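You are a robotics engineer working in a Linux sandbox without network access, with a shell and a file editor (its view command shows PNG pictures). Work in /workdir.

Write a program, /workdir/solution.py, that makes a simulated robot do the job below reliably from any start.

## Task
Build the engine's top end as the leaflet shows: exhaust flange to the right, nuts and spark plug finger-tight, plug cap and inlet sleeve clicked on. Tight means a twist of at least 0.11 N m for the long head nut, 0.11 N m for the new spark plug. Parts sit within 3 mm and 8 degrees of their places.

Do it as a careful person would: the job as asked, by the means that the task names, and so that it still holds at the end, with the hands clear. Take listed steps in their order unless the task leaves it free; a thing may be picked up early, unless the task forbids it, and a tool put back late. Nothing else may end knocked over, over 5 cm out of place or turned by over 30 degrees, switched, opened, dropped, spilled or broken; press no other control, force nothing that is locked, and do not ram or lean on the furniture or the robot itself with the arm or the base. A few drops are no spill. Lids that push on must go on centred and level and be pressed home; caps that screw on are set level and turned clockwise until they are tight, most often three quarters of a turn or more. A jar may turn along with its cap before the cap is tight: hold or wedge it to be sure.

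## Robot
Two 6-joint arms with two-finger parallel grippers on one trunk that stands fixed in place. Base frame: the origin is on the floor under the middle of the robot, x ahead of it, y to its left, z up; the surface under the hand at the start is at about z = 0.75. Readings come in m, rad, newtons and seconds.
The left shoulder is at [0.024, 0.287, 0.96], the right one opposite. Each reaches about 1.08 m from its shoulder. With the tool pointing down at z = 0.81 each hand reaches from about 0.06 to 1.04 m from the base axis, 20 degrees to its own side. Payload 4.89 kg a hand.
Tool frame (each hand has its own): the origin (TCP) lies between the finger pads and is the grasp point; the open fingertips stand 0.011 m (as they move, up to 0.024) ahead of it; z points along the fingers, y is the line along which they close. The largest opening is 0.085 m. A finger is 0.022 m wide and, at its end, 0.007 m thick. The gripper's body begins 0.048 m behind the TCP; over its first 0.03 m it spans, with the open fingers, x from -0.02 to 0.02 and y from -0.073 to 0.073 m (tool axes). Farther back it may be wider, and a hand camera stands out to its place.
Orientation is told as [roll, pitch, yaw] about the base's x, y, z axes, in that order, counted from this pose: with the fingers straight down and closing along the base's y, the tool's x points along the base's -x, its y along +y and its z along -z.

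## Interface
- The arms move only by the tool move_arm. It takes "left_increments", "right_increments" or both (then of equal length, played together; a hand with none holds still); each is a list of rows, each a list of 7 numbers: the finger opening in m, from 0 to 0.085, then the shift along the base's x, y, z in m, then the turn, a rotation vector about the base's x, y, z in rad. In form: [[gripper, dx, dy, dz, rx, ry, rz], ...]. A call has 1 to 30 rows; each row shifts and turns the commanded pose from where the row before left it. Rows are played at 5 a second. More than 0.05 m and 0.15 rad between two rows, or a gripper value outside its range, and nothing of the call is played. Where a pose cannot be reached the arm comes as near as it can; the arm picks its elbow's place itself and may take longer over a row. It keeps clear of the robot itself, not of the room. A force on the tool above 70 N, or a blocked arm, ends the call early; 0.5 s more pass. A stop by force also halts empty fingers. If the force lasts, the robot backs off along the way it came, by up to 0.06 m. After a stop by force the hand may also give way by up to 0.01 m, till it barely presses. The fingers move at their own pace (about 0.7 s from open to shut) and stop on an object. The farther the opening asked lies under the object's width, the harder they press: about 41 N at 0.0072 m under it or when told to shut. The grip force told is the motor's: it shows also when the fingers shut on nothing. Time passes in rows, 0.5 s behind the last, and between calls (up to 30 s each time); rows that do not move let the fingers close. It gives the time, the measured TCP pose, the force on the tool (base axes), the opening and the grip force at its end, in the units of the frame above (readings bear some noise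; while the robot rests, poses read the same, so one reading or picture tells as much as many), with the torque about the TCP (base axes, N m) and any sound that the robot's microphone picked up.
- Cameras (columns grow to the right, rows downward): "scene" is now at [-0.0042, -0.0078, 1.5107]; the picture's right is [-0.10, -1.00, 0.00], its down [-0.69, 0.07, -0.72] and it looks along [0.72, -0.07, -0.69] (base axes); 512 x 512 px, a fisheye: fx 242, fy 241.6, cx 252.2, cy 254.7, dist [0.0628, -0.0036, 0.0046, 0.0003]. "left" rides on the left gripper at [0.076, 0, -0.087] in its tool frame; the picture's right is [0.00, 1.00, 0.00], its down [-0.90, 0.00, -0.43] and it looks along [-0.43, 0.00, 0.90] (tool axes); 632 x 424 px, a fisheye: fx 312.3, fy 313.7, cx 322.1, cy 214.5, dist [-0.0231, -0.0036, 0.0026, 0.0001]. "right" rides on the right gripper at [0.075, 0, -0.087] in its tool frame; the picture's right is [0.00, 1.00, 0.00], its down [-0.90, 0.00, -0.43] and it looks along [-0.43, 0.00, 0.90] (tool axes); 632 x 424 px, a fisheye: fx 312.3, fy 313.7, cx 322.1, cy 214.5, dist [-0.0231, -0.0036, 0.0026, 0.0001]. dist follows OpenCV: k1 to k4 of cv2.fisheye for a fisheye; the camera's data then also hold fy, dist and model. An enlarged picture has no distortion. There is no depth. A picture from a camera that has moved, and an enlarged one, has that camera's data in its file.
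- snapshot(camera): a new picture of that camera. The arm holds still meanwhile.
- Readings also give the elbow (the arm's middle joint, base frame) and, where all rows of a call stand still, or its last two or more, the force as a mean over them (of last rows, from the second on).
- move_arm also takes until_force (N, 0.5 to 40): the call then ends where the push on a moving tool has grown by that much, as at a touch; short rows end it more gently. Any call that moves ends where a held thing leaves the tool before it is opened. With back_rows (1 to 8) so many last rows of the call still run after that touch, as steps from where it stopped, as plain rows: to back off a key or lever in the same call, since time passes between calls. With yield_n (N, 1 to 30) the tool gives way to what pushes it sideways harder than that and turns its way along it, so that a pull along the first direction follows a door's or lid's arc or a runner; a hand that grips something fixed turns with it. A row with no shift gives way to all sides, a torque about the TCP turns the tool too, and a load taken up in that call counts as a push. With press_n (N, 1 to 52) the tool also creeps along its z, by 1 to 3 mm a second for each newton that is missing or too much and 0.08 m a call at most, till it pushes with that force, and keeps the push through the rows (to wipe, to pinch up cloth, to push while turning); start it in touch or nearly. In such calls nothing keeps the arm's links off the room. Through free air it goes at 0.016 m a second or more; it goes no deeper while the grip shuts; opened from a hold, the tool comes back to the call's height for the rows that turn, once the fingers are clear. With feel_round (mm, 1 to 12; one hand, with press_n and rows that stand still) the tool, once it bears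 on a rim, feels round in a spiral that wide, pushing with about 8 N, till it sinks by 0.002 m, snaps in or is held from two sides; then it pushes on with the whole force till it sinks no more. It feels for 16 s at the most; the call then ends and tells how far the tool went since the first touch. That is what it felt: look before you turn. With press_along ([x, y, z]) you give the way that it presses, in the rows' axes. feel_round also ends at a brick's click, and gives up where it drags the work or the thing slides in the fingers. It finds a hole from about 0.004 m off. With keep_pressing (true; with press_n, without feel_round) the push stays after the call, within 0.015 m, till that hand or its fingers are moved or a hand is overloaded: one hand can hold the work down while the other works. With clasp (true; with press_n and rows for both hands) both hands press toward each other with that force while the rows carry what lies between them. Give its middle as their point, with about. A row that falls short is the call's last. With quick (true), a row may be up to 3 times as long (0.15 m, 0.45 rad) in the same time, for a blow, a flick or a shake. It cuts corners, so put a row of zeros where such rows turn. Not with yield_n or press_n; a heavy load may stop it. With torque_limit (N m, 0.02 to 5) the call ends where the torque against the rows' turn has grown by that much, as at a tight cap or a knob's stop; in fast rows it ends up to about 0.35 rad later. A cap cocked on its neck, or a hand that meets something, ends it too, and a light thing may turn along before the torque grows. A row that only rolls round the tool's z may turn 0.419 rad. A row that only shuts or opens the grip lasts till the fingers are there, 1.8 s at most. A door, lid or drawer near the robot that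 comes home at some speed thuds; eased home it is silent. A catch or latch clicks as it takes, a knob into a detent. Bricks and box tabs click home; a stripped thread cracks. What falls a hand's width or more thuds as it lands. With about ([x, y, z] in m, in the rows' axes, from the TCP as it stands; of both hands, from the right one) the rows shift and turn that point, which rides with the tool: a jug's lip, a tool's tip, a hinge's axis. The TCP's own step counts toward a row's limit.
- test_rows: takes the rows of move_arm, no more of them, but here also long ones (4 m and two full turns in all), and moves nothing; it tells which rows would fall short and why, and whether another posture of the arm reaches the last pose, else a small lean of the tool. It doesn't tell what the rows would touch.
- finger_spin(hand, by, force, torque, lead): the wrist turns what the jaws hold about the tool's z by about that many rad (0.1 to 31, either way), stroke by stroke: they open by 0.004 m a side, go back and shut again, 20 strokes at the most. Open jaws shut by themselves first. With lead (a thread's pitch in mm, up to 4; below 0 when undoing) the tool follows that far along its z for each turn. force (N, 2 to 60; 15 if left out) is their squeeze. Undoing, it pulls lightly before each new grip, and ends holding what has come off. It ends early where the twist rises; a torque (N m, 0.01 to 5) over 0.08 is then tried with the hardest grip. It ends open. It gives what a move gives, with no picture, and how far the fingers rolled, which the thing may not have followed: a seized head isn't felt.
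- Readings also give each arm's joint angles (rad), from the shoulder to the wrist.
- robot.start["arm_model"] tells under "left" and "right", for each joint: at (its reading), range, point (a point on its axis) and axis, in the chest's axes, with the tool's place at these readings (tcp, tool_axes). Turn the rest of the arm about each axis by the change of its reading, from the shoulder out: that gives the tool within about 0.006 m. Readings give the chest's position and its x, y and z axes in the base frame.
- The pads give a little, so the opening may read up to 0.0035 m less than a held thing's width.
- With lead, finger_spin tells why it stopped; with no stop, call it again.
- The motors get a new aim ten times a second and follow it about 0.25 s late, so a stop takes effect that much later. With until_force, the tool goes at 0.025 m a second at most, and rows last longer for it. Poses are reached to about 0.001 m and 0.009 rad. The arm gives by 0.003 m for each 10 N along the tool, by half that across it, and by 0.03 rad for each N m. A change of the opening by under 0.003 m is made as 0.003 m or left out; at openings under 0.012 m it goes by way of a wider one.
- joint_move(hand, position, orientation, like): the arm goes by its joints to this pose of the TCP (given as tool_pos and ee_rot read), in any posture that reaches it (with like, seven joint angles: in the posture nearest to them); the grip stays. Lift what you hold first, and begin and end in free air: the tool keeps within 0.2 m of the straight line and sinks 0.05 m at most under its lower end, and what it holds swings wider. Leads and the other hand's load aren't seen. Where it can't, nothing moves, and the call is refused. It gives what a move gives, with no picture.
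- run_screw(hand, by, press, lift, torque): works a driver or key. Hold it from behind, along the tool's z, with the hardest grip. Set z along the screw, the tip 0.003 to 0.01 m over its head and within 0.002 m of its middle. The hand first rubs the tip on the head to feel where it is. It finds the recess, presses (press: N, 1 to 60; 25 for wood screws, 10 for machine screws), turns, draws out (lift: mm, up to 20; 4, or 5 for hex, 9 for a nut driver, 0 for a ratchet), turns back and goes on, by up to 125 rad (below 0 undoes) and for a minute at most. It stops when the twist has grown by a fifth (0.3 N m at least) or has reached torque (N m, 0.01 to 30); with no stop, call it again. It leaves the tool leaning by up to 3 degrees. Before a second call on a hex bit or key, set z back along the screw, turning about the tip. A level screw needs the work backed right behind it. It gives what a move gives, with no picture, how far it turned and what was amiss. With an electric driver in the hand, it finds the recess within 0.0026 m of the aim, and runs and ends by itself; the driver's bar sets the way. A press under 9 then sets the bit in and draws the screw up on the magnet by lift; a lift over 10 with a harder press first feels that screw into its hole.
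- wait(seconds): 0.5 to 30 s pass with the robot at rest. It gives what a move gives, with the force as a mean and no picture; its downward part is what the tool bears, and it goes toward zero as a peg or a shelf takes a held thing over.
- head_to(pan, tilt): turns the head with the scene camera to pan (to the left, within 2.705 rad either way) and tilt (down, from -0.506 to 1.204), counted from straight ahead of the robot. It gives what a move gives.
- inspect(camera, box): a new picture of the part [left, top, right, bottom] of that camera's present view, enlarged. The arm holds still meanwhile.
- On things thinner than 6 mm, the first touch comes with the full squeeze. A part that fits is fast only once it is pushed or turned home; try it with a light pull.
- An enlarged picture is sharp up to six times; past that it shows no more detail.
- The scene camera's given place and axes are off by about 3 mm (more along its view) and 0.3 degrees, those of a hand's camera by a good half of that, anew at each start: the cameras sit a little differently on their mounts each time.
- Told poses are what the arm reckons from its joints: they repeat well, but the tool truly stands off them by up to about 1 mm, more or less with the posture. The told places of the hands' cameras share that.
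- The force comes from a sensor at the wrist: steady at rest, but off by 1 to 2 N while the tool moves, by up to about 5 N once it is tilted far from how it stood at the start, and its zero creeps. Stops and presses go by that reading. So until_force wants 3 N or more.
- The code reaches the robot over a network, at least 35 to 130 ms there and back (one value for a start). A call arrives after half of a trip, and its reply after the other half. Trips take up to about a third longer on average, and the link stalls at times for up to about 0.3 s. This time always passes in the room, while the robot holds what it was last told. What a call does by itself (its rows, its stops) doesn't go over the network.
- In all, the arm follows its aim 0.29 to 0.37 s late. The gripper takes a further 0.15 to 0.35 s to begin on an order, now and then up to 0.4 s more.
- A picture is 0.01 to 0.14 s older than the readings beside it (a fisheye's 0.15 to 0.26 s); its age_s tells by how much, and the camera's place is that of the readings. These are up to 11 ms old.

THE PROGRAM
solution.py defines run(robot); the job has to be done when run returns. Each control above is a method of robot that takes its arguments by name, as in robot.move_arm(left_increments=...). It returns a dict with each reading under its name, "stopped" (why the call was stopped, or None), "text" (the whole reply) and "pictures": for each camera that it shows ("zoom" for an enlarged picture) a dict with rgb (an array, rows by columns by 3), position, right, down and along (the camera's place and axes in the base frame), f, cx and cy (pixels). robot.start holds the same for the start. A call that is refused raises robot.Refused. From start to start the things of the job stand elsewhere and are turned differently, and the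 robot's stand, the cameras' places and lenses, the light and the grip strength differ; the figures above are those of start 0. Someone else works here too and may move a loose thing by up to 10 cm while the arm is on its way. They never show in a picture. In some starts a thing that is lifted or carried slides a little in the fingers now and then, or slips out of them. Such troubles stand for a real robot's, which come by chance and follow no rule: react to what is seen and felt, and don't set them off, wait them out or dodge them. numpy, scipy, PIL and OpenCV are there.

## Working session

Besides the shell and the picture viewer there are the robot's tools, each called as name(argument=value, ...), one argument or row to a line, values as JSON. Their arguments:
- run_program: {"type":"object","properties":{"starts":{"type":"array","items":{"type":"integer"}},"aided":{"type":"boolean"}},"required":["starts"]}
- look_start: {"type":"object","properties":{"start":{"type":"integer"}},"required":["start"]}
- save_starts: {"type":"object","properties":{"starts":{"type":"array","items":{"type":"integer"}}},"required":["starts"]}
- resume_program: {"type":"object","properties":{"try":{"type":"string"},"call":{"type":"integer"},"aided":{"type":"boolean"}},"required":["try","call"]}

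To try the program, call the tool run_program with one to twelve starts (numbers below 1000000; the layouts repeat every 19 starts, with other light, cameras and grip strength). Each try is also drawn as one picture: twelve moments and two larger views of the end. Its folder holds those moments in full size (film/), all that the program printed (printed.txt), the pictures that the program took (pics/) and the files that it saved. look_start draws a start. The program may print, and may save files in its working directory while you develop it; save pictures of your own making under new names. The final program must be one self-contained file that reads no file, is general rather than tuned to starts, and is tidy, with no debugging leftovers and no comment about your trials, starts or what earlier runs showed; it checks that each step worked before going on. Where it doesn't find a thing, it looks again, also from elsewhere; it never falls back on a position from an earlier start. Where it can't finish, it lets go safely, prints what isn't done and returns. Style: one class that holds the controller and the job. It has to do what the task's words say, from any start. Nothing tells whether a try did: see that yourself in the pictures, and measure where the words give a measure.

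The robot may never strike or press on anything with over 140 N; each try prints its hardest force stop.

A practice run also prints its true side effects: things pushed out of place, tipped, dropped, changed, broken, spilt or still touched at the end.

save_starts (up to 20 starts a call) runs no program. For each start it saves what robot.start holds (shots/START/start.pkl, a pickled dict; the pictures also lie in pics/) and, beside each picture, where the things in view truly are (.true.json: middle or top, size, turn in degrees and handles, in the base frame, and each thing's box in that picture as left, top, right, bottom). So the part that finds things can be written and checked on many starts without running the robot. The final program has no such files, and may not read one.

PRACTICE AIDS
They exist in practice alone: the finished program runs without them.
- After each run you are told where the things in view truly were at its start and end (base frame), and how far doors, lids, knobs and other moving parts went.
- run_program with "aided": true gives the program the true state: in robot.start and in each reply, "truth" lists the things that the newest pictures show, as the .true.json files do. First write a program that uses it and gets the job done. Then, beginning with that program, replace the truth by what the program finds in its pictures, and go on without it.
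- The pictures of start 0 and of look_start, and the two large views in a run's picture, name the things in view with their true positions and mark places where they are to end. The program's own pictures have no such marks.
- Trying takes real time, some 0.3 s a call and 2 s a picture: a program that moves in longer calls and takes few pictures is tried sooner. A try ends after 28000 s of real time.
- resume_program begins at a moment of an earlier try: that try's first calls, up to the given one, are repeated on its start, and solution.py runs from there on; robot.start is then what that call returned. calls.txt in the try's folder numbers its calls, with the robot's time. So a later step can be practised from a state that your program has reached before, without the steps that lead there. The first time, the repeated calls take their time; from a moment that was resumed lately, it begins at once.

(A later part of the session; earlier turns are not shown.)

run_program(
  starts=[84,85,86,87,88,89,90,91,92,93,94,95],
)

```text
start 84: the program ran to its end; ended at 1968 s after 629 calls; force stops 1, the hardest at 84 N; side effects: none; picture: runs/048_start84/film.png
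truly, at the start (base frame, m): green foot gasket middle [0.805, 0.265, 0.763], turned -90.0 degrees; cylinder barrel middle [0.688, 0.127, 0.785], turned -94.0 degrees; copper head gasket middle [0.682, 0.265, 0.763], turned -90.0 degrees; cylinder head middle [0.835, 0.134, 0.765], turned -18.0 degrees; hollow dowel middle [0.733, -0.427, 0.758], turned 68.0 degrees; head washer middle [0.743, -0.218, 0.763], turned -90.0 degrees; head washer middle [0.651, -0.218, 0.763], turned -90.0 degrees; head washer middle [0.697, -0.218, 0.763], turned -90.0 degrees; head washer middle [0.789, -0.218, 0.763], turned -90.0 degrees; long head nut middle [0.656, -0.309, 0.756], turned 41.0 degrees; long head nut middle [0.736, -0.283, 0.756], turned 39.0 degrees; long head nut middle [0.895, -0.291, 0.756], turned -82.0 degrees; long head nut middle [0.828, -0.333, 0.756], turned 43.0 degrees; new spark plug middle [0.81, -0.476, 0.76], turned 151.0 degrees; red plug cap middle [0.88, -0.393, 0.76], turned -15.0 degrees; inlet sleeve middle [0.749, -0.361, 0.766], turned 42.0 degrees
truly, at the end (base frame, m): green foot gasket middle [0.775, -0.07, 0.799], turned 180.0 degrees; cylinder barrel middle [0.775, -0.077, 0.834], turned -90.0 degrees; copper head gasket middle [0.775, -0.07, 0.87], turned 0.0 degrees; cylinder head middle [0.775, -0.07, 0.886], turned -90.0 degrees; hollow dowel middle [0.743, -0.038, 0.806], turned -146.0 degrees; head washer middle [0.742, -0.037, 0.888], turned -134.0 degrees; head washer middle [0.807, -0.102, 0.888], turned -134.0 degrees; head washer middle [0.808, -0.037, 0.888], turned -44.0 degrees; head washer middle [0.743, -0.103, 0.888], turned -45.0 degrees; long head nut middle [0.742, -0.103, 0.901], turned -114.0 degrees;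 long head nut middle [0.742, -0.038, 0.901], turned -53.0 degrees; long head nut middle [0.808, -0.038, 0.901], turned -107.0 degrees; long head nut middle [0.807, -0.103, 0.901], turned 68.0 degrees; new spark plug middle [0.775, -0.07, 0.912], turned -143.0 degrees; red plug cap middle [0.775, -0.07, 0.942], turned -61.0 degrees; inlet sleeve middle [0.693, -0.07, 0.81], turned 57.0 degrees
ug cap (array([ 0.2,  0. , -0.3]), np.float64(0.6))
STATE n16 call 596 clock 1914.2
===== 16 inlet sleeve
    stock 241 at [ -25. -292.] + -
    fit 242_sleeve_measure q 0.87 d [-0.8  0.4  0.2] t [-0. -0.  0.]
    fit 243_sleeve_measure q 0.59 d [0.3 0.3 0. ] t [-0. -0.  0.]
  pick inlet sleeve right at [ -25.8 -291.6   16.2] lean 7 w 35/44 cost 0.2 -> seat
    fit 244_sleeve_measure q 0.83 d [-0.6 -0.1  0.1] t [ 0. -0. -0.]
1925.8 #603 r until_force=6: tcp [ -30.  -292.2   37.8] F [-2.2 -1.6  0.4] gap 44.4/0.0 stops so far: 1, the hardest at 84 N
1929.6 #605 r : tcp [ -30.1 -292.2   37.4] F [-2.6 -0.8  0.4] gap 32.0/3.8 stops so far: 1, the hardest at 84 N | stopped in row 3 (right hand): the held thing left the tool
1931.0 #606 r jaws 31.0: tcp [ -30.1 -292.2   37.4] F [-2.9 -0.9  0.4] gap 31.5/2.3 stops so far: 1, the hardest at 84 N
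    fit 245_engine_engine_in q 0.96 d [ 0.2 -0.9 -0. ] t [-0. -0.  0.]
    fit 246_sleeve_check_grip q 0.78 d [ 0.  -0.5  0.1] t [-0.  -0.2  0. ]
1943.5 #614 r settled [ 0.1  0.2 -0.3]: tcp [-85.1  -1.7  92.8] part [-81.8  -0.7  55.6] F [-2.2 -1.1  0.4] gap 34.7/12.6 stops so far: 1, the hardest at 84 N
1945.9 #615 r until_force=5: tcp [-85.3  -2.   82.9] part [-82.   -1.   45.7] F [-2.  -1.9  1.3] gap 34.7/12.7 stops so far: 1, the hardest at 84 N
    fit 247_sleeve_check_grip q 0.70 d [-0.1  0.1 -0.2] t [-0.   1.4  0. ]
1947.9 #617 r jaws 39.7: tcp [-85.3  -1.8  81.7] part [-82.3  -0.8  44.7] F [-2.  -1.4 -0.2] gap 40.0/0.1 stops so far: 1, the hardest at 84 N
    fit 248_engine_engine_in q 1.00 d [-1.5 -0.4 -0.2] t [-0. -0.  0.]
    fit 249_sleeve_fit_in_seat q 0.73 d [ 0.9 -0.1  0.5] t [-0.  -0.5  0. ]
  SEAT inlet sleeve (array([ 1. , -0.1,  0.5]), np.float64(0.5))
1956.6 #622 r until_force=4: tcp [-82.4  -0.3 100.9] F [-2.3 -1.   1.3] gap 23.2/0.0 stops so far: 1, the hardest at 84 N | stopped in row 9 (right hand): FORCE
1958.3 #623 r press_n=15: tcp [-82.2  -0.1 100.7] F [-4.6 -2.3 14.7] gap 23.2/0.6 stops so far: 1, the hardest at 84 N
1960.1 #624 r press_n=28: tcp [-82.5  -0.2  99.4] F [-10.   -2.3  28.1] gap 23.7/1.8 heard: snap | stops so far: 1, the hardest at 84 N
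1961.4 #625 r press_n=1: tcp [-82.5  -0.1  99.5] F [-2.1 -1.4  0.9] gap 23.2/0.3 stops so far: 1, the hardest at 84 N
    fit 250_engine_engine_in q 1.00 d [-1.2 -0.5 -0.2] t [-0. -0.  0.]
    fit 251_sleeve_fit_in_seat q 0.76 d [ 0.3 -0.1  0.3] t [-0.  -0.5  0. ]
  SEAT inlet sleeve (array([ 0.5, -0.1,  0.3]), np.float64(0.5))
The top end is built.

start 85: the program ran to its end; ended at 1999 s after 625 calls; force stops 0; side effects: none; picture: runs/048_start85/film.png
truly, at the start (base frame, m): green foot gasket middle [0.805, 0.365, 0.763], turned -90.0 degrees; cylinder barrel middle [0.666, 0.239, 0.785], turned -88.0 degrees; copper head gasket middle [0.682, 0.365, 0.763], turned -90.0 degrees; cylinder head middle [0.85, 0.226, 0.765], turned 93.0 degrees; hollow dowel middle [0.638, -0.396, 0.758], turned -70.0 degrees; hollow dowel middle [0.916, 0.0, 0.758], turned 20.0 degrees; head washer middle [0.743, -0.118, 0.763], turned -90.0 degrees; head washer middle [0.651, -0.118, 0.763], turned -90.0 degrees; head washer middle [0.697, -0.118, 0.763], turned -90.0 degrees; head washer middle [0.789, -0.118, 0.763], turned -90.0 degrees; long head nut middle [0.754, -0.215, 0.756], turned -175.0 degrees; long head nut middle [0.816, -0.164, 0.756], turned -70.0 degrees; long head nut middle [0.885, -0.09, 0.756], turned -14.0 degrees; long head nut middle [0.718, -0.198, 0.756], turned 7.0 degrees; new spark plug middle [0.625, -0.283, 0.76], turned 108.0 degrees; red plug cap middle [0.821, -0.294, 0.76], turned 55.0 degrees
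truly, at the end (base frame, m): green foot gasket middle [0.775, 0.03, 0.799], turned 179.0 degrees; cylinder barrel middle [0.775, 0.023, 0.834], turned -90.0 degrees; copper head gasket middle [0.775, 0.03, 0.87], turned -180.0 degrees; cylinder head middle [0.775, 0.03, 0.886], turned 90.0 degrees; hollow dowel middle [0.743, 0.062, 0.806], turned 79.0 degrees; hollow dowel middle [0.807, -0.003, 0.806], turned 50.0 degrees; head washer middle [0.808, 0.062, 0.888], turned -45.0 degrees; head washer middle [0.808, -0.003, 0.888], turned -135.0 degrees; head washer middle [0.743, -0.002, 0.888], turned -45.0 degrees; head washer middle [0.742, 0.062, 0.888], turned -135.0 degrees; long head nut middle [0.808, -0.003, 0.901], turned -119.0 degrees; long head nut middle [0.742, -0.003, 0.901], turned -104.0 degrees; long head nut middle [0.808, 0.062, 0.901], turned -106.0 degrees; long head nut middle [0.742, 0.062, 0.901], turned -113.0 degrees; new spark plug middle [0.775, 0.03, 0.912], turned 87.0 degrees; red plug cap middle [0.775, 0.03, 0.942], turned -51.0 degrees
.6 -0. ]
  SEAT red plug cap (array([0.7, 0.2, 0.1]), np.float64(0.6))
1916.6 #585 l until_force=4: tcp [ -0.5   1.1 240. ] F [ 0.  -0.6  0.7] gap 0.0/28.1 stopped in row 9 (left hand): FORCE
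1918.4 #586 l press_n=15: tcp [ -0.6   0.9 239.7] F [-0.1 -0.3 14.3] gap 0.0/28.0 
1920.2 #587 l press_n=28: tcp [ -0.9   0.8 238.6] F [-2.   0.8 28.4] gap 0.0/28.5 heard: snap
1921.6 #588 l press_n=1: tcp [ -0.8   0.8 238.7] F [-0.2 -0.6  2. ] gap 0.0/28.1 
    fit 227_plug_engine_in q 0.59 d [ 0.2 -0.3  0. ] t [-0. -0.  0.]
    fit 228_cap_fit_in_seat q 0.84 d [ 0.   0.1 -0.2] t [-0.2 -0.7 -0. ]
  SEAT red plug cap (array([ 0.3, -0. , -0.2]), np.float64(0.7))
STATE n16 call 592 clock 1931.9
===== 16 inlet sleeve
    stock 229 at [ -36. -378.] + -
    fit 230_sleeve_measure q 0.89 d [0.1 0.6 0.2] t [-0. -0.  0.]
    fit 231_sleeve_measure q 0.59 d [ 1.2  0.5 -0.1] t [ 0. -0. -0.]
  pick inlet sleeve right at [ -36.2 -377.8   16.2] lean 7 w 35/44 cost 0.2 -> seat
    fit 232_sleeve_measure q 0.79 d [-0.6  0.4  0.2] t [-0. -0.  0.]
1944.2 #599 r until_force=6: tcp [ -39.6 -377.3   36.8] F [-0.1 -0.3  1.1] gap 44.8/0.1 
1947.2 #601 r jaws 31.0: tcp [ -39.7 -377.3   37.2] F [-0.5 -0.4  1.8] gap 31.7/2.4 
    fit 233_engine_engine_in q 0.77 d [ 0.2 -0.2  0. ] t [-0.  0.  0.]
    fit 234_sleeve_check_grip q 0.71 d [0.1 0.1 0.1] t [-0.  -0.5  0. ]
1960.9 #609 r settled [ 0.2  0.2 -0.2]: tcp [-84.1  -0.6  92.7] part [-81.8   0.1  55.7] F [-1.   0.7  0.5] gap 34.9/12.2 
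1963.3 #610 r until_force=5: tcp [-84.4  -0.6  82.3] part [-82.1   0.1  45.3] F [-1.2 -0.3  3.6] gap 34.9/11.9 
    fit 235_sleeve_check_grip q 0.68 d [ 0.2 -0.   0.1] t [-0.   1.3  0. ]
1965.5 #612 r jaws 39.9: tcp [-84.3  -0.6  80.6] part [-82.5  -0.   43.5] F [-0.3  0.4  0.5] gap 40.0/0.0 
    fit 236_engine_engine_in q 1.00 d [-0.9 -0.6 -0. ] t [-0.  0.  0.]
    fit 237_sleeve_fit_in_seat q 0.70 d [0.8 0.2 0.4] t [-0.1 -0.5 -0. ]
  SEAT inlet sleeve (array([0.9, 0.2, 0.4]), np.float64(0.5))
1980.8 #618 l until_force=4: tcp [-82.3   0.4 101. ] F [ 0.  -0.4  0.4] gap 22.7/0.1 stopped in row 9 (left hand): FORCE
1982.6 #619 l press_n=15: tcp [-82.7  -0.1  99.9] F [-3.8  1.3 13.7] gap 23.0/1.3 heard: snap
1984.0 #620 l press_n=1: tcp [-82.7  -0.1  99.9] F [-0.4 -0.4  2.3] gap 22.7/0.0 
    fit 238_engine_engine_in q 1.00 d [-0.7 -0.2  0.1] t [-0.  0. -0.]
    fit 239_sleeve_fit_in_seat q 0.70 d [0.3 0.1 0.1] t [-0.2 -0.6 -0. ]
  SEAT inlet sleeve (array([0.4, 0. , 0.1]), np.float64(0.6))
The top end is built.

start 86: the program ran to its end; ended at 2107 s after 709 calls; force stops 0; side effects: none; picture: runs/048_start86/film.png
truly, at the start (base frame, m): green foot gasket middle [0.855, 0.215, 0.763], turned -90.0 degrees; cylinder barrel middle [0.706, 0.081, 0.785], turned 167.0 degrees; copper head gasket middle [0.732, 0.215, 0.763], turned -90.0 degrees; cylinder head middle [0.898, 0.039, 0.765], turned -95.0 degrees; hollow dowel middle [0.779, -0.549, 0.758], turned -97.0 degrees; hollow dowel middle [0.93, -0.124, 0.758], turned -126.0 degrees; head washer middle [0.793, -0.268, 0.763], turned -90.0 degrees; head washer middle [0.701, -0.268, 0.763], turned -90.0 degrees; head washer middle [0.747, -0.268, 0.763], turned -90.0 degrees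; head washer middle [0.839, -0.268, 0.763], turned -90.0 degrees; long head nut middle [0.66, -0.193, 0.756], turned -112.0 degrees; long head nut middle [0.727, -0.227, 0.756], turned 76.0 degrees; long head nut middle [0.905, -0.261, 0.756], turned -4.0 degrees; long head nut middle [0.778, -0.329, 0.756], turned 49.0 degrees; new spark plug middle [0.682, -0.35, 0.76], turned 87.0 degrees; red plug cap middle [0.847, -0.352, 0.76], turned -24.0 degrees
truly, at the end (base frame, m): green foot gasket middle [0.825, -0.121, 0.799], turned -90.0 degrees; cylinder barrel middle [0.825, -0.127, 0.834], turned -90.0 degrees; copper head gasket middle [0.825, -0.12, 0.87], turned 0.0 degrees; cylinder head middle [0.825, -0.12, 0.886], turned -90.0 degrees; hollow dowel middle [0.792, -0.088, 0.806], turned 25.0 degrees; hollow dowel middle [0.858, -0.153, 0.806], turned -125.0 degrees; head washer middle [0.792, -0.087, 0.888], turned -135.0 degrees; head washer middle [0.857, -0.153, 0.888], turned -134.0 degrees; head washer middle [0.792, -0.152, 0.888], turned -45.0 degrees; head washer middle [0.857, -0.087, 0.888], turned -36.0 degrees; long head nut middle [0.857, -0.088, 0.901], turned 49.0 degrees; long head nut middle [0.792, -0.088, 0.901], turned -174.0 degrees; long head nut middle [0.857, -0.153, 0.901], turned -120.0 degrees; long head nut middle [0.792, -0.153, 0.901], turned 77.0 degrees; new spark plug middle [0.825, -0.12, 0.912], turned -140.0 degrees; red plug cap middle [0.825, -0.12, 0.942], turned -81.0 degrees

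2046.1 #671 r until_force=4: tcp [  0.5   0.2 239.3] F [-0.8  0.7  1.1] gap 0.0/26.5 stopped in row 8 (right hand): FORCE
2047.8 #672 r press_n=15: tcp [  0.8   0.3 239.1] F [-1.2  0.3 14.8] gap 0.0/26.3 
2049.6 #673 r press_n=28: tcp [  0.3   0.4 237.9] F [-0.7 -1.1 26.4] gap 0.0/26.9 heard: snap
2050.9 #674 r press_n=1: tcp [  0.2   0.4 238. ] F [0.5 0.1 2.7] gap 0.0/26.7 
    fit 275_plug_engine_in q 0.60 d [0.6 0.3 0. ] t [ 0. -0.  0.]
    fit 276_cap_fit_in_seat q 0.84 d [-0.1  0.1 -0.2] t [-0.2 -0.7 -0. ]
  SEAT red plug cap (array([ 0.2,  0. , -0.2]), np.float64(0.7))
STATE n16 call 677 clock 2054.0
===== 16 inlet sleeve
    stock 277 at [-114. -291.] + -
    fit 278_sleeve_measure q 0.88 d [-0.6 -0.3  0.3] t [-0. -0. -0.]
    fit 279_sleeve_measure q 0.63 d [-0.8 -1.5 -0. ] t [-0. -0.  0.]
  pick inlet sleeve right at [-116.  -292.4   16.3] lean 7 w 35/44 cost 0.3 -> seat
    fit 280_sleeve_measure q 0.83 d [0.1 0.8 0.2] t [-0. -0.  0.]
2066.1 #684 r until_force=6: tcp [-115.9 -289.2   36.8] F [-0.1  1.1  0.8] gap 44.1/0.1 
2069.0 #686 r jaws 31.0: tcp [-115.9 -289.1   37. ] F [0.4 1.6 1.6] gap 31.9/1.9 
    fit 281_engine_engine_in q 0.96 d [0.4 0.5 0. ] t [ 0. -0. -0.]
    fit 282_sleeve_check_grip q 0.73 d [0.7 0.1 0.4] t [-0.  -0.6  0. ]
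2082.2 #694 r settled [ 0.2  0.1 -0. ]: tcp [-83.   -0.2  93. ] part [-81.7   0.3  55.9] F [-0.3  0.7 -0.2] gap 34.8/11.3 
2084.6 #695 r until_force=5: tcp [-82.9  -0.4  82.3] part [-81.5   0.1  45.2] F [-0.1  0.7  3.3] gap 34.8/11.5 
    fit 283_sleeve_check_grip q 0.74 d [ 0.1 -0.1  0.1] t [-0.  0.  0.]
2086.6 #697 r jaws 39.8: tcp [-83.3  -0.2  81. ] part [-82.    0.2  43.8] F [-0.3  0.6  0.7] gap 40.0/0.1 
    fit 284_engine_engine_in q 1.00 d [-0.1  0.1  0.1] t [ 0.  0. -0.]
    fit 285_sleeve_fit_in_seat q 0.70 d [0.8 0.  0.4] t [-0.  -0.5 -0. ]
  SEAT inlet sleeve (array([1. , 0. , 0.4]), np.float64(0.5))
2094.7 #702 r until_force=4: tcp [-82.    0.5 100.6] F [-0.5  1.1  1.5] gap 22.9/0.1 stopped in row 9 (right hand): FORCE
2096.5 #703 r press_n=15: tcp [-81.9   0.4 100.3] F [-2.9  1.4 16.2] gap 22.9/0.0 
2098.3 #704 r press_n=28: tcp [-82.3   0.8  99.2] F [-8.3 -0.8 27.2] gap 23.5/2.7 heard: snap
2099.7 #705 r press_n=1: tcp [-82.3   0.5  99.3] F [-0.1  1.1  1.1] gap 22.3/0.0 
    fit 286_engine_engine_in q 1.00 d [-0.1  0.3  0. ] t [ 0. -0. -0.]
    fit 287_sleeve_fit_in_seat q 0.73 d [0.3 0.1 0.1] t [-0.1 -0.6 -0. ]
  SEAT inlet sleeve (array([0.5, 0.1, 0.1]), np.float64(0.6))
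The top end is built.

start 87: the program ran to its end; ended at 2210 s after 758 calls; force stops 0; side effects: none; picture: runs/048_start87/film.png
truly, at the start (base frame, m): green foot gasket middle [0.805, 0.215, 0.763], turned -90.0 degrees; cylinder barrel middle [0.722, 0.077, 0.785], turned 94.0 degrees; copper head gasket middle [0.681, 0.214, 0.763], turned -92.0 degrees; cylinder head middle [0.855, 0.079, 0.765], turned 81.0 degrees; hollow dowel middle [0.635, -0.223, 0.758], turned 158.0 degrees; hollow dowel middle [0.847, -0.392, 0.758], turned -66.0 degrees; head washer middle [0.743, -0.268, 0.763], turned -90.0 degrees; head washer middle [0.651, -0.268, 0.763], turned -90.0 degrees; head washer middle [0.697, -0.268, 0.763], turned -90.0 degrees; head washer middle [0.789, -0.268, 0.763], turned -90.0 degrees; long head nut middle [0.659, -0.344, 0.756], turned 158.0 degrees; long head nut middle [0.801, -0.412, 0.756], turned -156.0 degrees; long head nut middle [0.884, -0.257, 0.756], turned -1.0 degrees; long head nut middle [0.739, -0.378, 0.756], turned -38.0 degrees; new spark plug middle [0.694, -0.568, 0.76], turned 146.0 degrees; red plug cap middle [0.885, -0.307, 0.76], turned 176.0 degrees
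truly, at the end (base frame, m): green foot gasket middle [0.776, -0.121, 0.799], turned -90.0 degrees; cylinder barrel middle [0.775, -0.128, 0.834], turned -90.0 degrees; copper head gasket middle [0.775, -0.12, 0.87], turned -90.0 degrees; cylinder head middle [0.775, -0.12, 0.886], turned 90.0 degrees; hollow dowel middle [0.808, -0.153, 0.806], turned 79.0 degrees; hollow dowel middle [0.743, -0.088, 0.806], turned -22.0 degrees; head washer middle [0.743, -0.087, 0.888], turned -135.0 degrees; head washer middle [0.742, -0.153, 0.888], turned -47.0 degrees; head washer middle [0.808, -0.153, 0.888], turned -136.0 degrees; head washer middle [0.807, -0.088, 0.888], turned -45.0 degrees; long head nut middle [0.742, -0.153, 0.901], turned 78.0 degrees; long head nut middle [0.807, -0.088, 0.901], turned -106.0 degrees; long head nut middle [0.742, -0.088, 0.901], turned 129.0 degrees; long head nut middle [0.807, -0.153, 0.901], turned 10.0 degrees; new spark plug middle [0.775, -0.12, 0.912], turned -140.0 degrees; red plug cap middle [0.775, -0.12, 0.942], turned -83.0 degrees
[  0.8  -0.1 239.3] F [-1.5 -0.6 14.1] gap 0.0/21.2 
2148.2 #721 r press_n=28: tcp [  0.7   0.3 238.3] F [-3.3 -2.  27.2] gap 0.0/21.2 heard: snap
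2149.5 #722 r press_n=1: tcp [  0.3  -0.1 238.4] F [-0.3 -0.2  1.9] gap 0.0/21.5 
    fit 313_plug_engine_in q 0.55 d [0.9 0.9 0. ] t [ 0.  -0.   0.1]
    fit 314_cap_fit_in_seat q 0.84 d [-0.1  0.1 -0.3] t [-0.1 -0.7 -0. ]
  SEAT red plug cap (array([ 0.2,  0. , -0.3]), np.float64(0.7))
STATE n16 call 725 clock 2152.6
===== 16 inlet sleeve
    stock 315 at [  50. -465.] + -
    fit 316_sleeve_measure q 0.89 d [-0.8 -0.3  0.2] t [-0. -0. -0.]
    fit 317_sleeve_measure q 0.65 d [ 0.5 -1.1  0. ] t [-0. -0.  0.]
  pick inlet sleeve right at [  48.8 -465.1   16.2] lean 7 w 35/44 cost 0.2 -> seat
    fit 318_sleeve_measure q 0.77 d [-0.6  0.4  0.1] t [-0. -0.  0.]
2165.1 #732 r until_force=6: tcp [  44.9 -463.9   37.3] F [-0.6 -0.8 -0.3] gap 44.5/0.0 
2168.3 #734 r : tcp [  44.9 -463.9   37.8] F [-0.8 -0.5 -0.5] gap 32.3/1.7 stopped in row 3 (right hand): the held thing left the tool
2169.6 #735 r jaws 31.0: tcp [  45. -464.   38.] F [-0.7 -0.4 -0.6] gap 31.9/1.8 
    fit 319_engine_engine_in q 0.88 d [0.9 0.5 0. ] t [ 0.  0. -0.]
    fit 320_sleeve_check_grip q 0.72 d [ 0.1 -0.2 -0.2] t [-0.  -0.5  0. ]
2184.4 #743 r settled [-0.  -0.8  0.7]: tcp [-84.   -1.2  94.2] part [-81.2  -0.4  56.6] F [-0.1 -0.1 -0.9] gap 35.0/13.7 
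2186.9 #744 r until_force=5: tcp [-84.   -0.6  82.8] part [-81.    0.3  45.2] F [-1.2 -0.4  2.8] gap 35.0/14.3 
    fit 321_sleeve_check_grip q 0.72 d [ 0.1 -0.   0. ] t [-0.   0.1  0. ]
2189.0 #746 r jaws 40.0: tcp [-84.   -0.5  81. ] part [-81.2   0.3  43.4] F [ 0.3 -0.7 -0.7] gap 39.9/0.2 
    fit 322_engine_engine_in q 0.97 d [0.4 0.4 0.1] t [ 0. -0.  0.]
    fit 323_sleeve_fit_in_seat q 0.67 d [ 1.  -0.1  0.4] t [-0.  -0.5 -0. ]
  SEAT inlet sleeve (array([ 1.1, -0.1,  0.4]), np.float64(0.5))
2197.9 #751 r until_force=4: tcp [-81.8   0.  100.8] F [-0.4 -0.4  0.3] gap 22.8/0.1 stopped in row 9 (right hand): FORCE
2199.6 #752 r press_n=15: tcp [-81.7   0.2 100.5] F [-3.9 -1.9 14.3] gap 22.8/0.5 
2201.4 #753 r press_n=28: tcp [-82.4   0.6  99.2] F [-6.9 -2.4 26.2] gap 23.6/2.3 heard: snap
2202.7 #754 r press_n=1: tcp [-82.3   0.3  99.3] F [-0.4 -0.7  1.6] gap 22.8/0.2 
    fit 324_engine_engine_in q 0.98 d [ 0.2  0.1 -0.1] t [ 0. -0.  0.]
    fit 325_sleeve_fit_in_seat q 0.71 d [0.2 0.  0.2] t [-0.1 -0.6 -0. ]
  SEAT inlet sleeve (array([0.4, 0. , 0.2]), np.float64(0.6))
The top end is built.

start 88: the program ran to its end; ended at 2006 s after 659 calls; force stops 0; side effects: none; picture: runs/048_start88/film.png
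truly, at the start (base frame, m): green foot gasket middle [0.805, 0.315, 0.763], turned -90.0 degrees; cylinder barrel middle [0.645, 0.179, 0.785], turned 81.0 degrees; copper head gasket middle [0.682, 0.315, 0.763], turned -90.0 degrees; cylinder head middle [0.791, 0.14, 0.765], turned -19.0 degrees; hollow dowel middle [0.625, -0.115, 0.758], turned 159.0 degrees; hollow dowel middle [0.77, -0.37, 0.758], turned -30.0 degrees; head washer middle [0.743, -0.168, 0.763], turned -90.0 degrees; head washer middle [0.651, -0.168, 0.763], turned -90.0 degrees; head washer middle [0.697, -0.168, 0.763], turned -90.0 degrees; head washer middle [0.789, -0.168, 0.763], turned -90.0 degrees; long head nut middle [0.717, -0.289, 0.756], turned -99.0 degrees; long head nut middle [0.632, -0.251, 0.756], turned 115.0 degrees; long head nut middle [0.843, -0.157, 0.756], turned -116.0 degrees; long head nut middle [0.794, -0.13, 0.756], turned -19.0 degrees; new spark plug middle [0.823, -0.308, 0.76], turned -21.0 degrees; red plug cap middle [0.828, -0.236, 0.773], turned -105.0 degrees
truly, at the end (base frame, m): green foot gasket middle [0.775, -0.02, 0.799], turned 1.0 degrees; cylinder barrel middle [0.775, -0.027, 0.834], turned -89.0 degrees; copper head gasket middle [0.775, -0.02, 0.87], turned 180.0 degrees; cylinder head middle [0.775, -0.02, 0.886], turned 90.0 degrees; hollow dowel middle [0.808, -0.053, 0.806], turned 82.0 degrees; hollow dowel middle [0.742, 0.012, 0.806], turned 88.0 degrees; head washer middle [0.808, 0.013, 0.888], turned -45.0 degrees; head washer middle [0.743, -0.053, 0.888], turned -45.0 degrees; head washer middle [0.742, 0.013, 0.888], turned -140.0 degrees; head washer middle [0.808, -0.053, 0.888], turned -123.0 degrees; long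 head nut middle [0.742, -0.053, 0.901], turned -101.0 degrees; long head nut middle [0.808, 0.012, 0.901], turned 72.0 degrees; long head nut middle [0.808, -0.053, 0.901], turned 89.0 degrees; long head nut middle [0.742, 0.012, 0.901], turned -112.0 degrees; new spark plug middle [0.775, -0.02, 0.912], turned -100.0 degrees; red plug cap middle [0.775, -0.02, 0.942], turned -89.0 degrees
8: tcp [  0.3   0.4 238.3] F [-3.3 -2.7 28. ] gap 0.0/31.2 heard: snap
1952.1 #626 r press_n=1: tcp [  0.2   0.7 238.4] F [-0.4 -1.7  2.5] gap 0.0/32.1 
    fit 266_plug_engine_in q 0.48 d [0.9 0.8 0. ] t [ 0.  -0.  -0.1]
    fit 267_cap_fit_in_seat q 0.76 d [ 0.1  0.1 -0.2] t [-0.1 -0.8 -0. ]
  SEAT red plug cap (array([ 0.5,  0. , -0.2]), np.float64(0.8))
STATE n16 call 629 clock 1955.0
===== 16 inlet sleeve
    stock 268 at [ 122. -302.] + -
    fit 269_sleeve_measure q 0.86 d [-0.2  0.7  0.1] t [-0. -0.  0.]
    fit 270_sleeve_measure q 0.55 d [ 0.9  0.5 -0. ] t [ 0. -0. -0.]
  pick inlet sleeve right at [ 122.  -304.2   16.1] lean 7 w 35/44 cost 0.2 -> seat
    fit 271_sleeve_measure q 0.78 d [-0.6 -0.1  0.3] t [-0. -0. -0.]
1966.0 #636 r until_force=6: tcp [ 119.4 -304.3   37.7] F [-0.6 -1.2  0.6] gap 44.0/0.1 
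1968.7 #638 r jaws 31.0: tcp [ 119.4 -304.3   38.2] F [-0.8 -1.7  1.8] gap 30.3/4.1 
    fit 272_engine_engine_in q 0.91 d [0.6 0.8 0. ] t [ 0. -0. -0.]
    fit 273_sleeve_check_grip q 0.63 d [ 0.1 -0.   0.4] t [ 0.1 -0.7 -0. ]
1981.8 #644 r settled [ 0.2  0.2 -0.3]: tcp [-82.9   0.5  93.8] part [-81.1   1.   55.6] F [-0.8 -1.7  0.6] gap 34.8/19.5 
1984.1 #645 r until_force=5: tcp [-83.    0.4  82.9] part [-81.2   0.9  44.7] F [-1.  -1.7  3.8] gap 34.8/19.6 
    fit 274_sleeve_check_grip q 0.68 d [ 0.4 -0.  -0.4] t [-0.   0.2  0. ]
1985.8 #647 r jaws 39.8: tcp [-83.    0.6  82. ] part [-81.6   1.   44.2] F [-0.6 -1.7  1.4] gap 40.0/0.1 
    fit 275_engine_engine_in q 1.00 d [0.3 0.6 0. ] t [ 0. -0. -0.]
    fit 276_sleeve_fit_in_seat q 0.65 d [0.9 0.1 0.2] t [-0.  -0.6 -0. ]
  SEAT inlet sleeve (array([1.1, 0.1, 0.2]), np.float64(0.6))
1993.6 #652 r until_force=4: tcp [-81.9  -0.2 100.6] F [-1.2 -1.   2.2] gap 23.3/0.0 stopped in row 9 (right hand): FORCE
1995.2 #653 r press_n=15: tcp [-81.7  -0.3 100.3] F [-3.7 -3.6 15. ] gap 23.7/1.3 
1997.5 #654 r press_n=28: tcp [-82.2  -0.8  99.4] F [-7.3 -6.1 27.9] gap 23.7/5.7 heard: snap
1998.8 #655 r press_n=1: tcp [-82.2  -0.5  99.6] F [-0.7 -1.4  1.3] gap 22.6/0.5 stopped in row 3 (right hand): the held thing left the tool
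    fit 277_engine_engine_in q 1.00 d [0.3 0.3 0.1] t [ 0.  0. -0.]
    fit 278_sleeve_fit_in_seat q 0.64 d [ 0.3  0.  -0. ] t [-0.1 -0.6 -0. ]
    fit 279_sleeve_fit_in_seat q 0.65 d [-0.3 -0.1 -2.4] t [ 0.1 -0.8 -0. ]
    fit 280_sleeve_fit_in_seat q 0.65 d [-0.6 -0.1 -7.5] t [-0.2 -0.9 -0. ]
  SEAT inlet sleeve (array([ 0.5, -0. , -0. ]), np.float64(0.6))
The top end is built.

start 89: the program ran to its end; ended at 2078 s after 649 calls; force stops 0; side effects: none; picture: runs/048_start89/film.png
truly, at the start (base frame, m): green foot gasket middle [0.855, 0.365, 0.763], turned -90.0 degrees; cylinder barrel middle [0.756, 0.227, 0.785], turned -2.0 degrees; copper head gasket middle [0.732, 0.365, 0.763], turned -90.0 degrees; cylinder head middle [0.906, 0.234, 0.765], turned -72.0 degrees; hollow dowel middle [0.957, -0.382, 0.758], turned -119.0 degrees; head washer middle [0.793, -0.118, 0.763], turned -90.0 degrees; head washer middle [0.701, -0.118, 0.763], turned -90.0 degrees; head washer middle [0.747, -0.118, 0.763], turned -90.0 degrees; head washer middle [0.837, -0.118, 0.763], turned -91.0 degrees; long head nut middle [0.668, -0.235, 0.756], turned 166.0 degrees; long head nut middle [0.74, -0.239, 0.756], turned 152.0 degrees; long head nut middle [0.872, -0.191, 0.756], turned -32.0 degrees; long head nut middle [0.701, -0.183, 0.762], turned -59.0 degrees; new spark plug middle [0.8, -0.316, 0.76], turned 117.0 degrees; red plug cap middle [0.812, -0.24, 0.76], turned -111.0 degrees; inlet sleeve middle [0.914, -0.349, 0.766], turned 85.0 degrees
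truly, at the end (base frame, m): green foot gasket middle [0.825, 0.03, 0.799], turned 180.0 degrees; cylinder barrel middle [0.824, 0.023, 0.834], turned -91.0 degrees; copper head gasket middle [0.826, 0.029, 0.87], turned 180.0 degrees; cylinder head middle [0.825, 0.029, 0.886], turned -90.0 degrees; head washer middle [0.792, -0.003, 0.888], turned -45.0 degrees; head washer middle [0.793, 0.063, 0.888], turned -136.0 degrees; head washer middle [0.857, 0.062, 0.888], turned -46.0 degrees; long head nut middle [0.858, -0.003, 0.901], turned -50.0 degrees; long head nut middle [0.792, 0.062, 0.901], turned -94.0 degrees; long head nut middle [0.792, -0.003, 0.901], turned -104.0 degrees; long head nut middle [0.858, 0.062, 0.901], turned -104.0 degrees; new spark plug middle [0.825, 0.029, 0.912], turned -91.0 degrees; red plug cap middle [0.825, 0.029, 0.942], turned -23.0 degrees; inlet sleeve middle [0.743, 0.03, 0.81], turned 83.0 degrees
  SEAT red plug cap (array([0.6, 0. , 0.1]), np.float64(0.7))
1993.7 #609 l until_force=4: tcp [ -0.8  -0.2 239.5] F [ 0.2 -0.5  1.3] gap 0.0/28.4 stopped in row 9 (left hand): FORCE
1995.5 #610 l press_n=15: tcp [ -1.1  -0.4 239.2] F [-0.4 -0.5 14.3] gap 0.0/25.8 
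1997.2 #611 l press_n=28: tcp [ -1.3  -0.4 238.1] F [-1.2  0.8 28. ] gap 0.0/26.2 heard: snap
1998.6 #612 l press_n=1: tcp [ -1.2  -0.3 238.2] F [ 0.9 -0.4  3.6] gap 0.0/27.2 
    fit 234_plug_engine_in q 0.59 d [1.1 0.3 0. ] t [ 0.  -0.  -0.1]
    fit 235_cap_fit_in_seat q 0.82 d [-0.1 -0.1 -0.2] t [ 0.1 -0.7  0. ]
  SEAT red plug cap (array([ 0.2, -0. , -0.2]), np.float64(0.7))
STATE n16 call 616 clock 2009.7
===== 16 inlet sleeve
    stock 236 at [  90. -378.] + -
    fit 237_sleeve_measure q 0.87 d [-0.1  0.7  0.2] t [-0. -0.  0.]
    fit 238_sleeve_measure q 0.59 d [ 0.8 -0.1 -0.1] t [-0. -0. -0.]
  pick inlet sleeve right at [  89.6 -377.6   16.2] lean 7 w 35/44 cost 0.2 -> seat
    fit 239_sleeve_measure q 0.81 d [-1.1  0.1  0.3] t [-0. -0. -0.]
2022.1 #623 r until_force=6: tcp [  86.1 -377.3   37.3] F [-0.3 -0.9  1.5] gap 44.0/0.1 
2024.9 #625 r jaws 31.0: tcp [  86.2 -377.3   37.3] F [-0.2 -0.5  1.8] gap 32.0/2.1 
    fit 240_engine_engine_in q 0.74 d [0.1 0.5 0. ] t [ 0. -0. -0.]
    fit 241_sleeve_check_grip q 0.72 d [0.7 0.6 0.7] t [-0.   0.4  0. ]
2040.0 #633 r settled [-0.8 -0.2 -0.2]: tcp [-84.5   0.1  93.3] part [-82.7   0.6  55.7] F [ 0.1 -0.8  1.8] gap 34.8/18.0 
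2042.3 #634 r until_force=5: tcp [-84.4  -0.   83.4] part [-82.4   0.5  45.8] F [-0.7 -0.6  5.7] gap 34.8/17.7 
    fit 242_sleeve_check_grip q 0.75 d [ 0.  -0.   0.1] t [-0.1  0.   0. ]
2044.8 #636 r jaws 39.8: tcp [-84.4   0.1  83.5] part [-82.5   0.6  45.8] F [-0.2 -0.7  2.3] gap 40.0/0.0 
    fit 243_engine_engine_in q 0.97 d [-0.7  0.5  0.1] t [ 0.  0. -0.]
    fit 244_sleeve_fit_in_seat q 0.67 d [ 0.9 -0.2  0.5] t [ 0.  -0.6  0. ]
  SEAT inlet sleeve (array([ 1.1, -0.2,  0.5]), np.float64(0.6))
2059.8 #642 l until_force=4: tcp [-81.6  -0.3 100.3] F [-0.8 -1.   2. ] gap 22.8/0.0 stopped in row 8 (left hand): FORCE
2061.5 #643 l press_n=15: tcp [-81.9  -0.3  99.4] F [-3.3 -0.4 13.2] gap 23.2/0.5 heard: snap
2062.9 #644 l press_n=1: tcp [-81.9  -0.2  99.5] F [0.4 0.  1.3] gap 22.8/0.4 
    fit 245_engine_engine_in q 0.91 d [-0.6  0.6  0.1] t [ 0.  0. -0.]
    fit 246_sleeve_fit_in_seat q 0.69 d [ 0.3 -0.   0.1] t [-0.1 -0.7 -0. ]
  SEAT inlet sleeve (array([ 0.5, -0. ,  0.1]), np.float64(0.7))
The top end is built.

start 90: the program ran to its end; ended at 2029 s after 652 calls; force stops 0; side effects: none; picture: runs/048_start90/film.png
truly, at the start (base frame, m): green foot gasket middle [0.805, 0.265, 0.763], turned -90.0 degrees; cylinder barrel middle [0.668, 0.091, 0.785], turned -122.0 degrees; copper head gasket middle [0.682, 0.265, 0.763], turned -90.0 degrees; cylinder head middle [0.826, 0.133, 0.765], turned -88.0 degrees; hollow dowel middle [0.747, -0.457, 0.758], turned -145.0 degrees; hollow dowel middle [0.845, -0.283, 0.758], turned -95.0 degrees; head washer middle [0.743, -0.218, 0.763], turned -90.0 degrees; head washer middle [0.651, -0.218, 0.763], turned -90.0 degrees; head washer middle [0.697, -0.218, 0.763], turned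 -90.0 degrees; head washer middle [0.789, -0.218, 0.763], turned -90.0 degrees; long head nut middle [0.602, -0.196, 0.756], turned 49.0 degrees; long head nut middle [0.694, -0.364, 0.756], turned 172.0 degrees; long head nut middle [0.924, -0.266, 0.756], turned -74.0 degrees; long head nut middle [0.838, -0.186, 0.756], turned 74.0 degrees; new spark plug middle [0.652, -0.458, 0.76], turned 118.0 degrees; red plug cap middle [0.771, -0.328, 0.76], turned -142.0 degrees
truly, at the end (base frame, m): green foot gasket middle [0.775, -0.071, 0.799], turned -180.0 degrees; cylinder barrel middle [0.775, -0.077, 0.834], turned -90.0 degrees; copper head gasket middle [0.775, -0.07, 0.87], turned 1.0 degrees; cylinder head middle [0.776, -0.07, 0.886], turned -90.0 degrees; hollow dowel middle [0.743, -0.038, 0.806], turned -25.0 degrees; hollow dowel middle [0.808, -0.103, 0.806], turned -109.0 degrees; head washer middle [0.808, -0.037, 0.888], turned -45.0 degrees; head washer middle [0.808, -0.103, 0.888], turned -135.0 degrees; head washer middle [0.742, -0.102, 0.888], turned -35.0 degrees; head washer middle [0.743, -0.038, 0.888], turned -135.0 degrees; long head nut middle [0.742, -0.103, 0.901], turned 17.0 degrees; long head nut middle [0.742, -0.038, 0.901], turned 128.0 degrees; new spark plug middle [0.776, -0.07, 0.912], turned 117.0 degrees; red plug cap middle [0.776, -0.07, 0.942], turned -65.0 degrees; inlet sleeve middle [0.693, -0.07, 0.81], turned -116.0 degrees
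0.2   0.1 238.1] F [-0.6 -0.3  2.6] gap 0.0/23.4 
    fit 233_plug_engine_in q 0.49 d [ 1.4 -0.4  0. ] t [-0.  -0.  -0.1]
    fit 234_cap_fit_in_seat q 0.83 d [ 0.1  0.1 -0.2] t [-0.  -0.7 -0. ]
  SEAT red plug cap (array([ 0.3,  0.1, -0.2]), np.float64(0.7))
STATE n16 call 618 clock 1969.4
===== 16 inlet sleeve
    stock 235 at [ 147. -287.] + -
    fit 236_sleeve_measure q 0.82 d [-0.7 -0.5  0.2] t [-0.  0. -0.]
    fit 237_sleeve_measure q 0.39 d [-0.  -1.4 -0.1] t [ 0. -0.  0.]
  pick inlet sleeve right at [ 146.8 -287.8   16.2] lean 7 w 35/44 cost 0.2 -> seat
    fit 238_sleeve_measure q 0.84 d [-0.3 -0.1  0.2] t [ 0. -0. -0.]
1981.1 #625 r until_force=6: tcp [ 143.6 -287.7   38.4] F [-0.6  0.3  0.3] gap 44.4/0.2 
1985.0 #627 r jaws 31.0: tcp [ 143.7 -287.7   37.6] F [-0.7  0.2  0.4] gap 31.1/14.1 
1986.0 #628 r : tcp [ 143.5 -287.5   53.8] part [ 146.3 -287.7   16.6] F [-0.8  0.1 -0.6] gap 32.6/4.2 stopped in row 3 (right hand): the held thing left the tool
    fit 239_engine_engine_in q 0.53 d [ 0. -0.  0.] t [-0.  0.  0.]
    fit 240_sleeve_check_grip q 0.22 d [-0.1 -0.  -0. ] t [ 0.  -0.2 -0. ]
    fit 241_sleeve_check_grip q 0.37 d [-3.6  0.  -0.5] t [-0.  -0.3  0. ]
    fit 242_sleeve_check_grip q 0.84 d [ 2.   0.  13.8] t [ 0.2 -0.4  0. ]
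2004.1 #637 r settled [0.3 0.1 0.6]: tcp [-83.9  -0.4 107.6] part [-81.7   0.1  56.5] F [-1.3  0.3 -0.5] gap 34.8/10.7 
2006.6 #638 r until_force=5: tcp [-83.9  -0.8  96.3] part [-81.6  -0.4  45.2] F [-1.4  0.1  3.7] gap 34.8/10.5 
    fit 243_sleeve_check_grip q 0.82 d [ 0.3  0.  -0.2] t [-0.  1.  0.]
2008.7 #640 r jaws 39.8: tcp [-84.4  -0.7  94.4] part [-82.7  -0.4  43.4] F [-1.3 -0.1 -0.2] gap 40.0/0.0 
    fit 244_engine_engine_in q 1.00 d [-0.2 -0.3 -0. ] t [-0.  0.  0.]
    fit 245_sleeve_fit_in_seat q 0.72 d [0.8 0.3 0.4] t [-0.1 -0.4 -0. ]
  SEAT inlet sleeve (array([1. , 0.2, 0.4]), np.float64(0.4))
2016.6 #645 r until_force=4: tcp [-81.9  -0.5 100.5] F [-0.5  0.3  0.6] gap 22.9/0.0 stopped in row 9 (right hand): FORCE
2018.4 #646 r press_n=15: tcp [-81.7  -0.4 100.2] F [-3.7 -1.3 14.7] gap 23.3/0.6 
2020.2 #647 r press_n=28: tcp [-82.2  -0.3  99.3] F [-6.5 -2.3 26.7] gap 23.7/2.5 heard: snap
2021.6 #648 r press_n=1: tcp [-82.2  -0.6  99.4] F [0.1 0.4 0.7] gap 22.9/0.0 
    fit 246_engine_engine_in q 1.00 d [-0.1 -0.8 -0.1] t [-0. -0. -0.]
    fit 247_sleeve_fit_in_seat q 0.77 d [ 0.3 -0.   0.3] t [-0.1 -0.5 -0. ]
  SEAT inlet sleeve (array([ 0.4, -0.1,  0.3]), np.float64(0.5))
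The top end is built.

start 91: the program ran to its end; ended at 2031 s after 643 calls; force stops 0; side effects: none; picture: runs/048_start91/film.png
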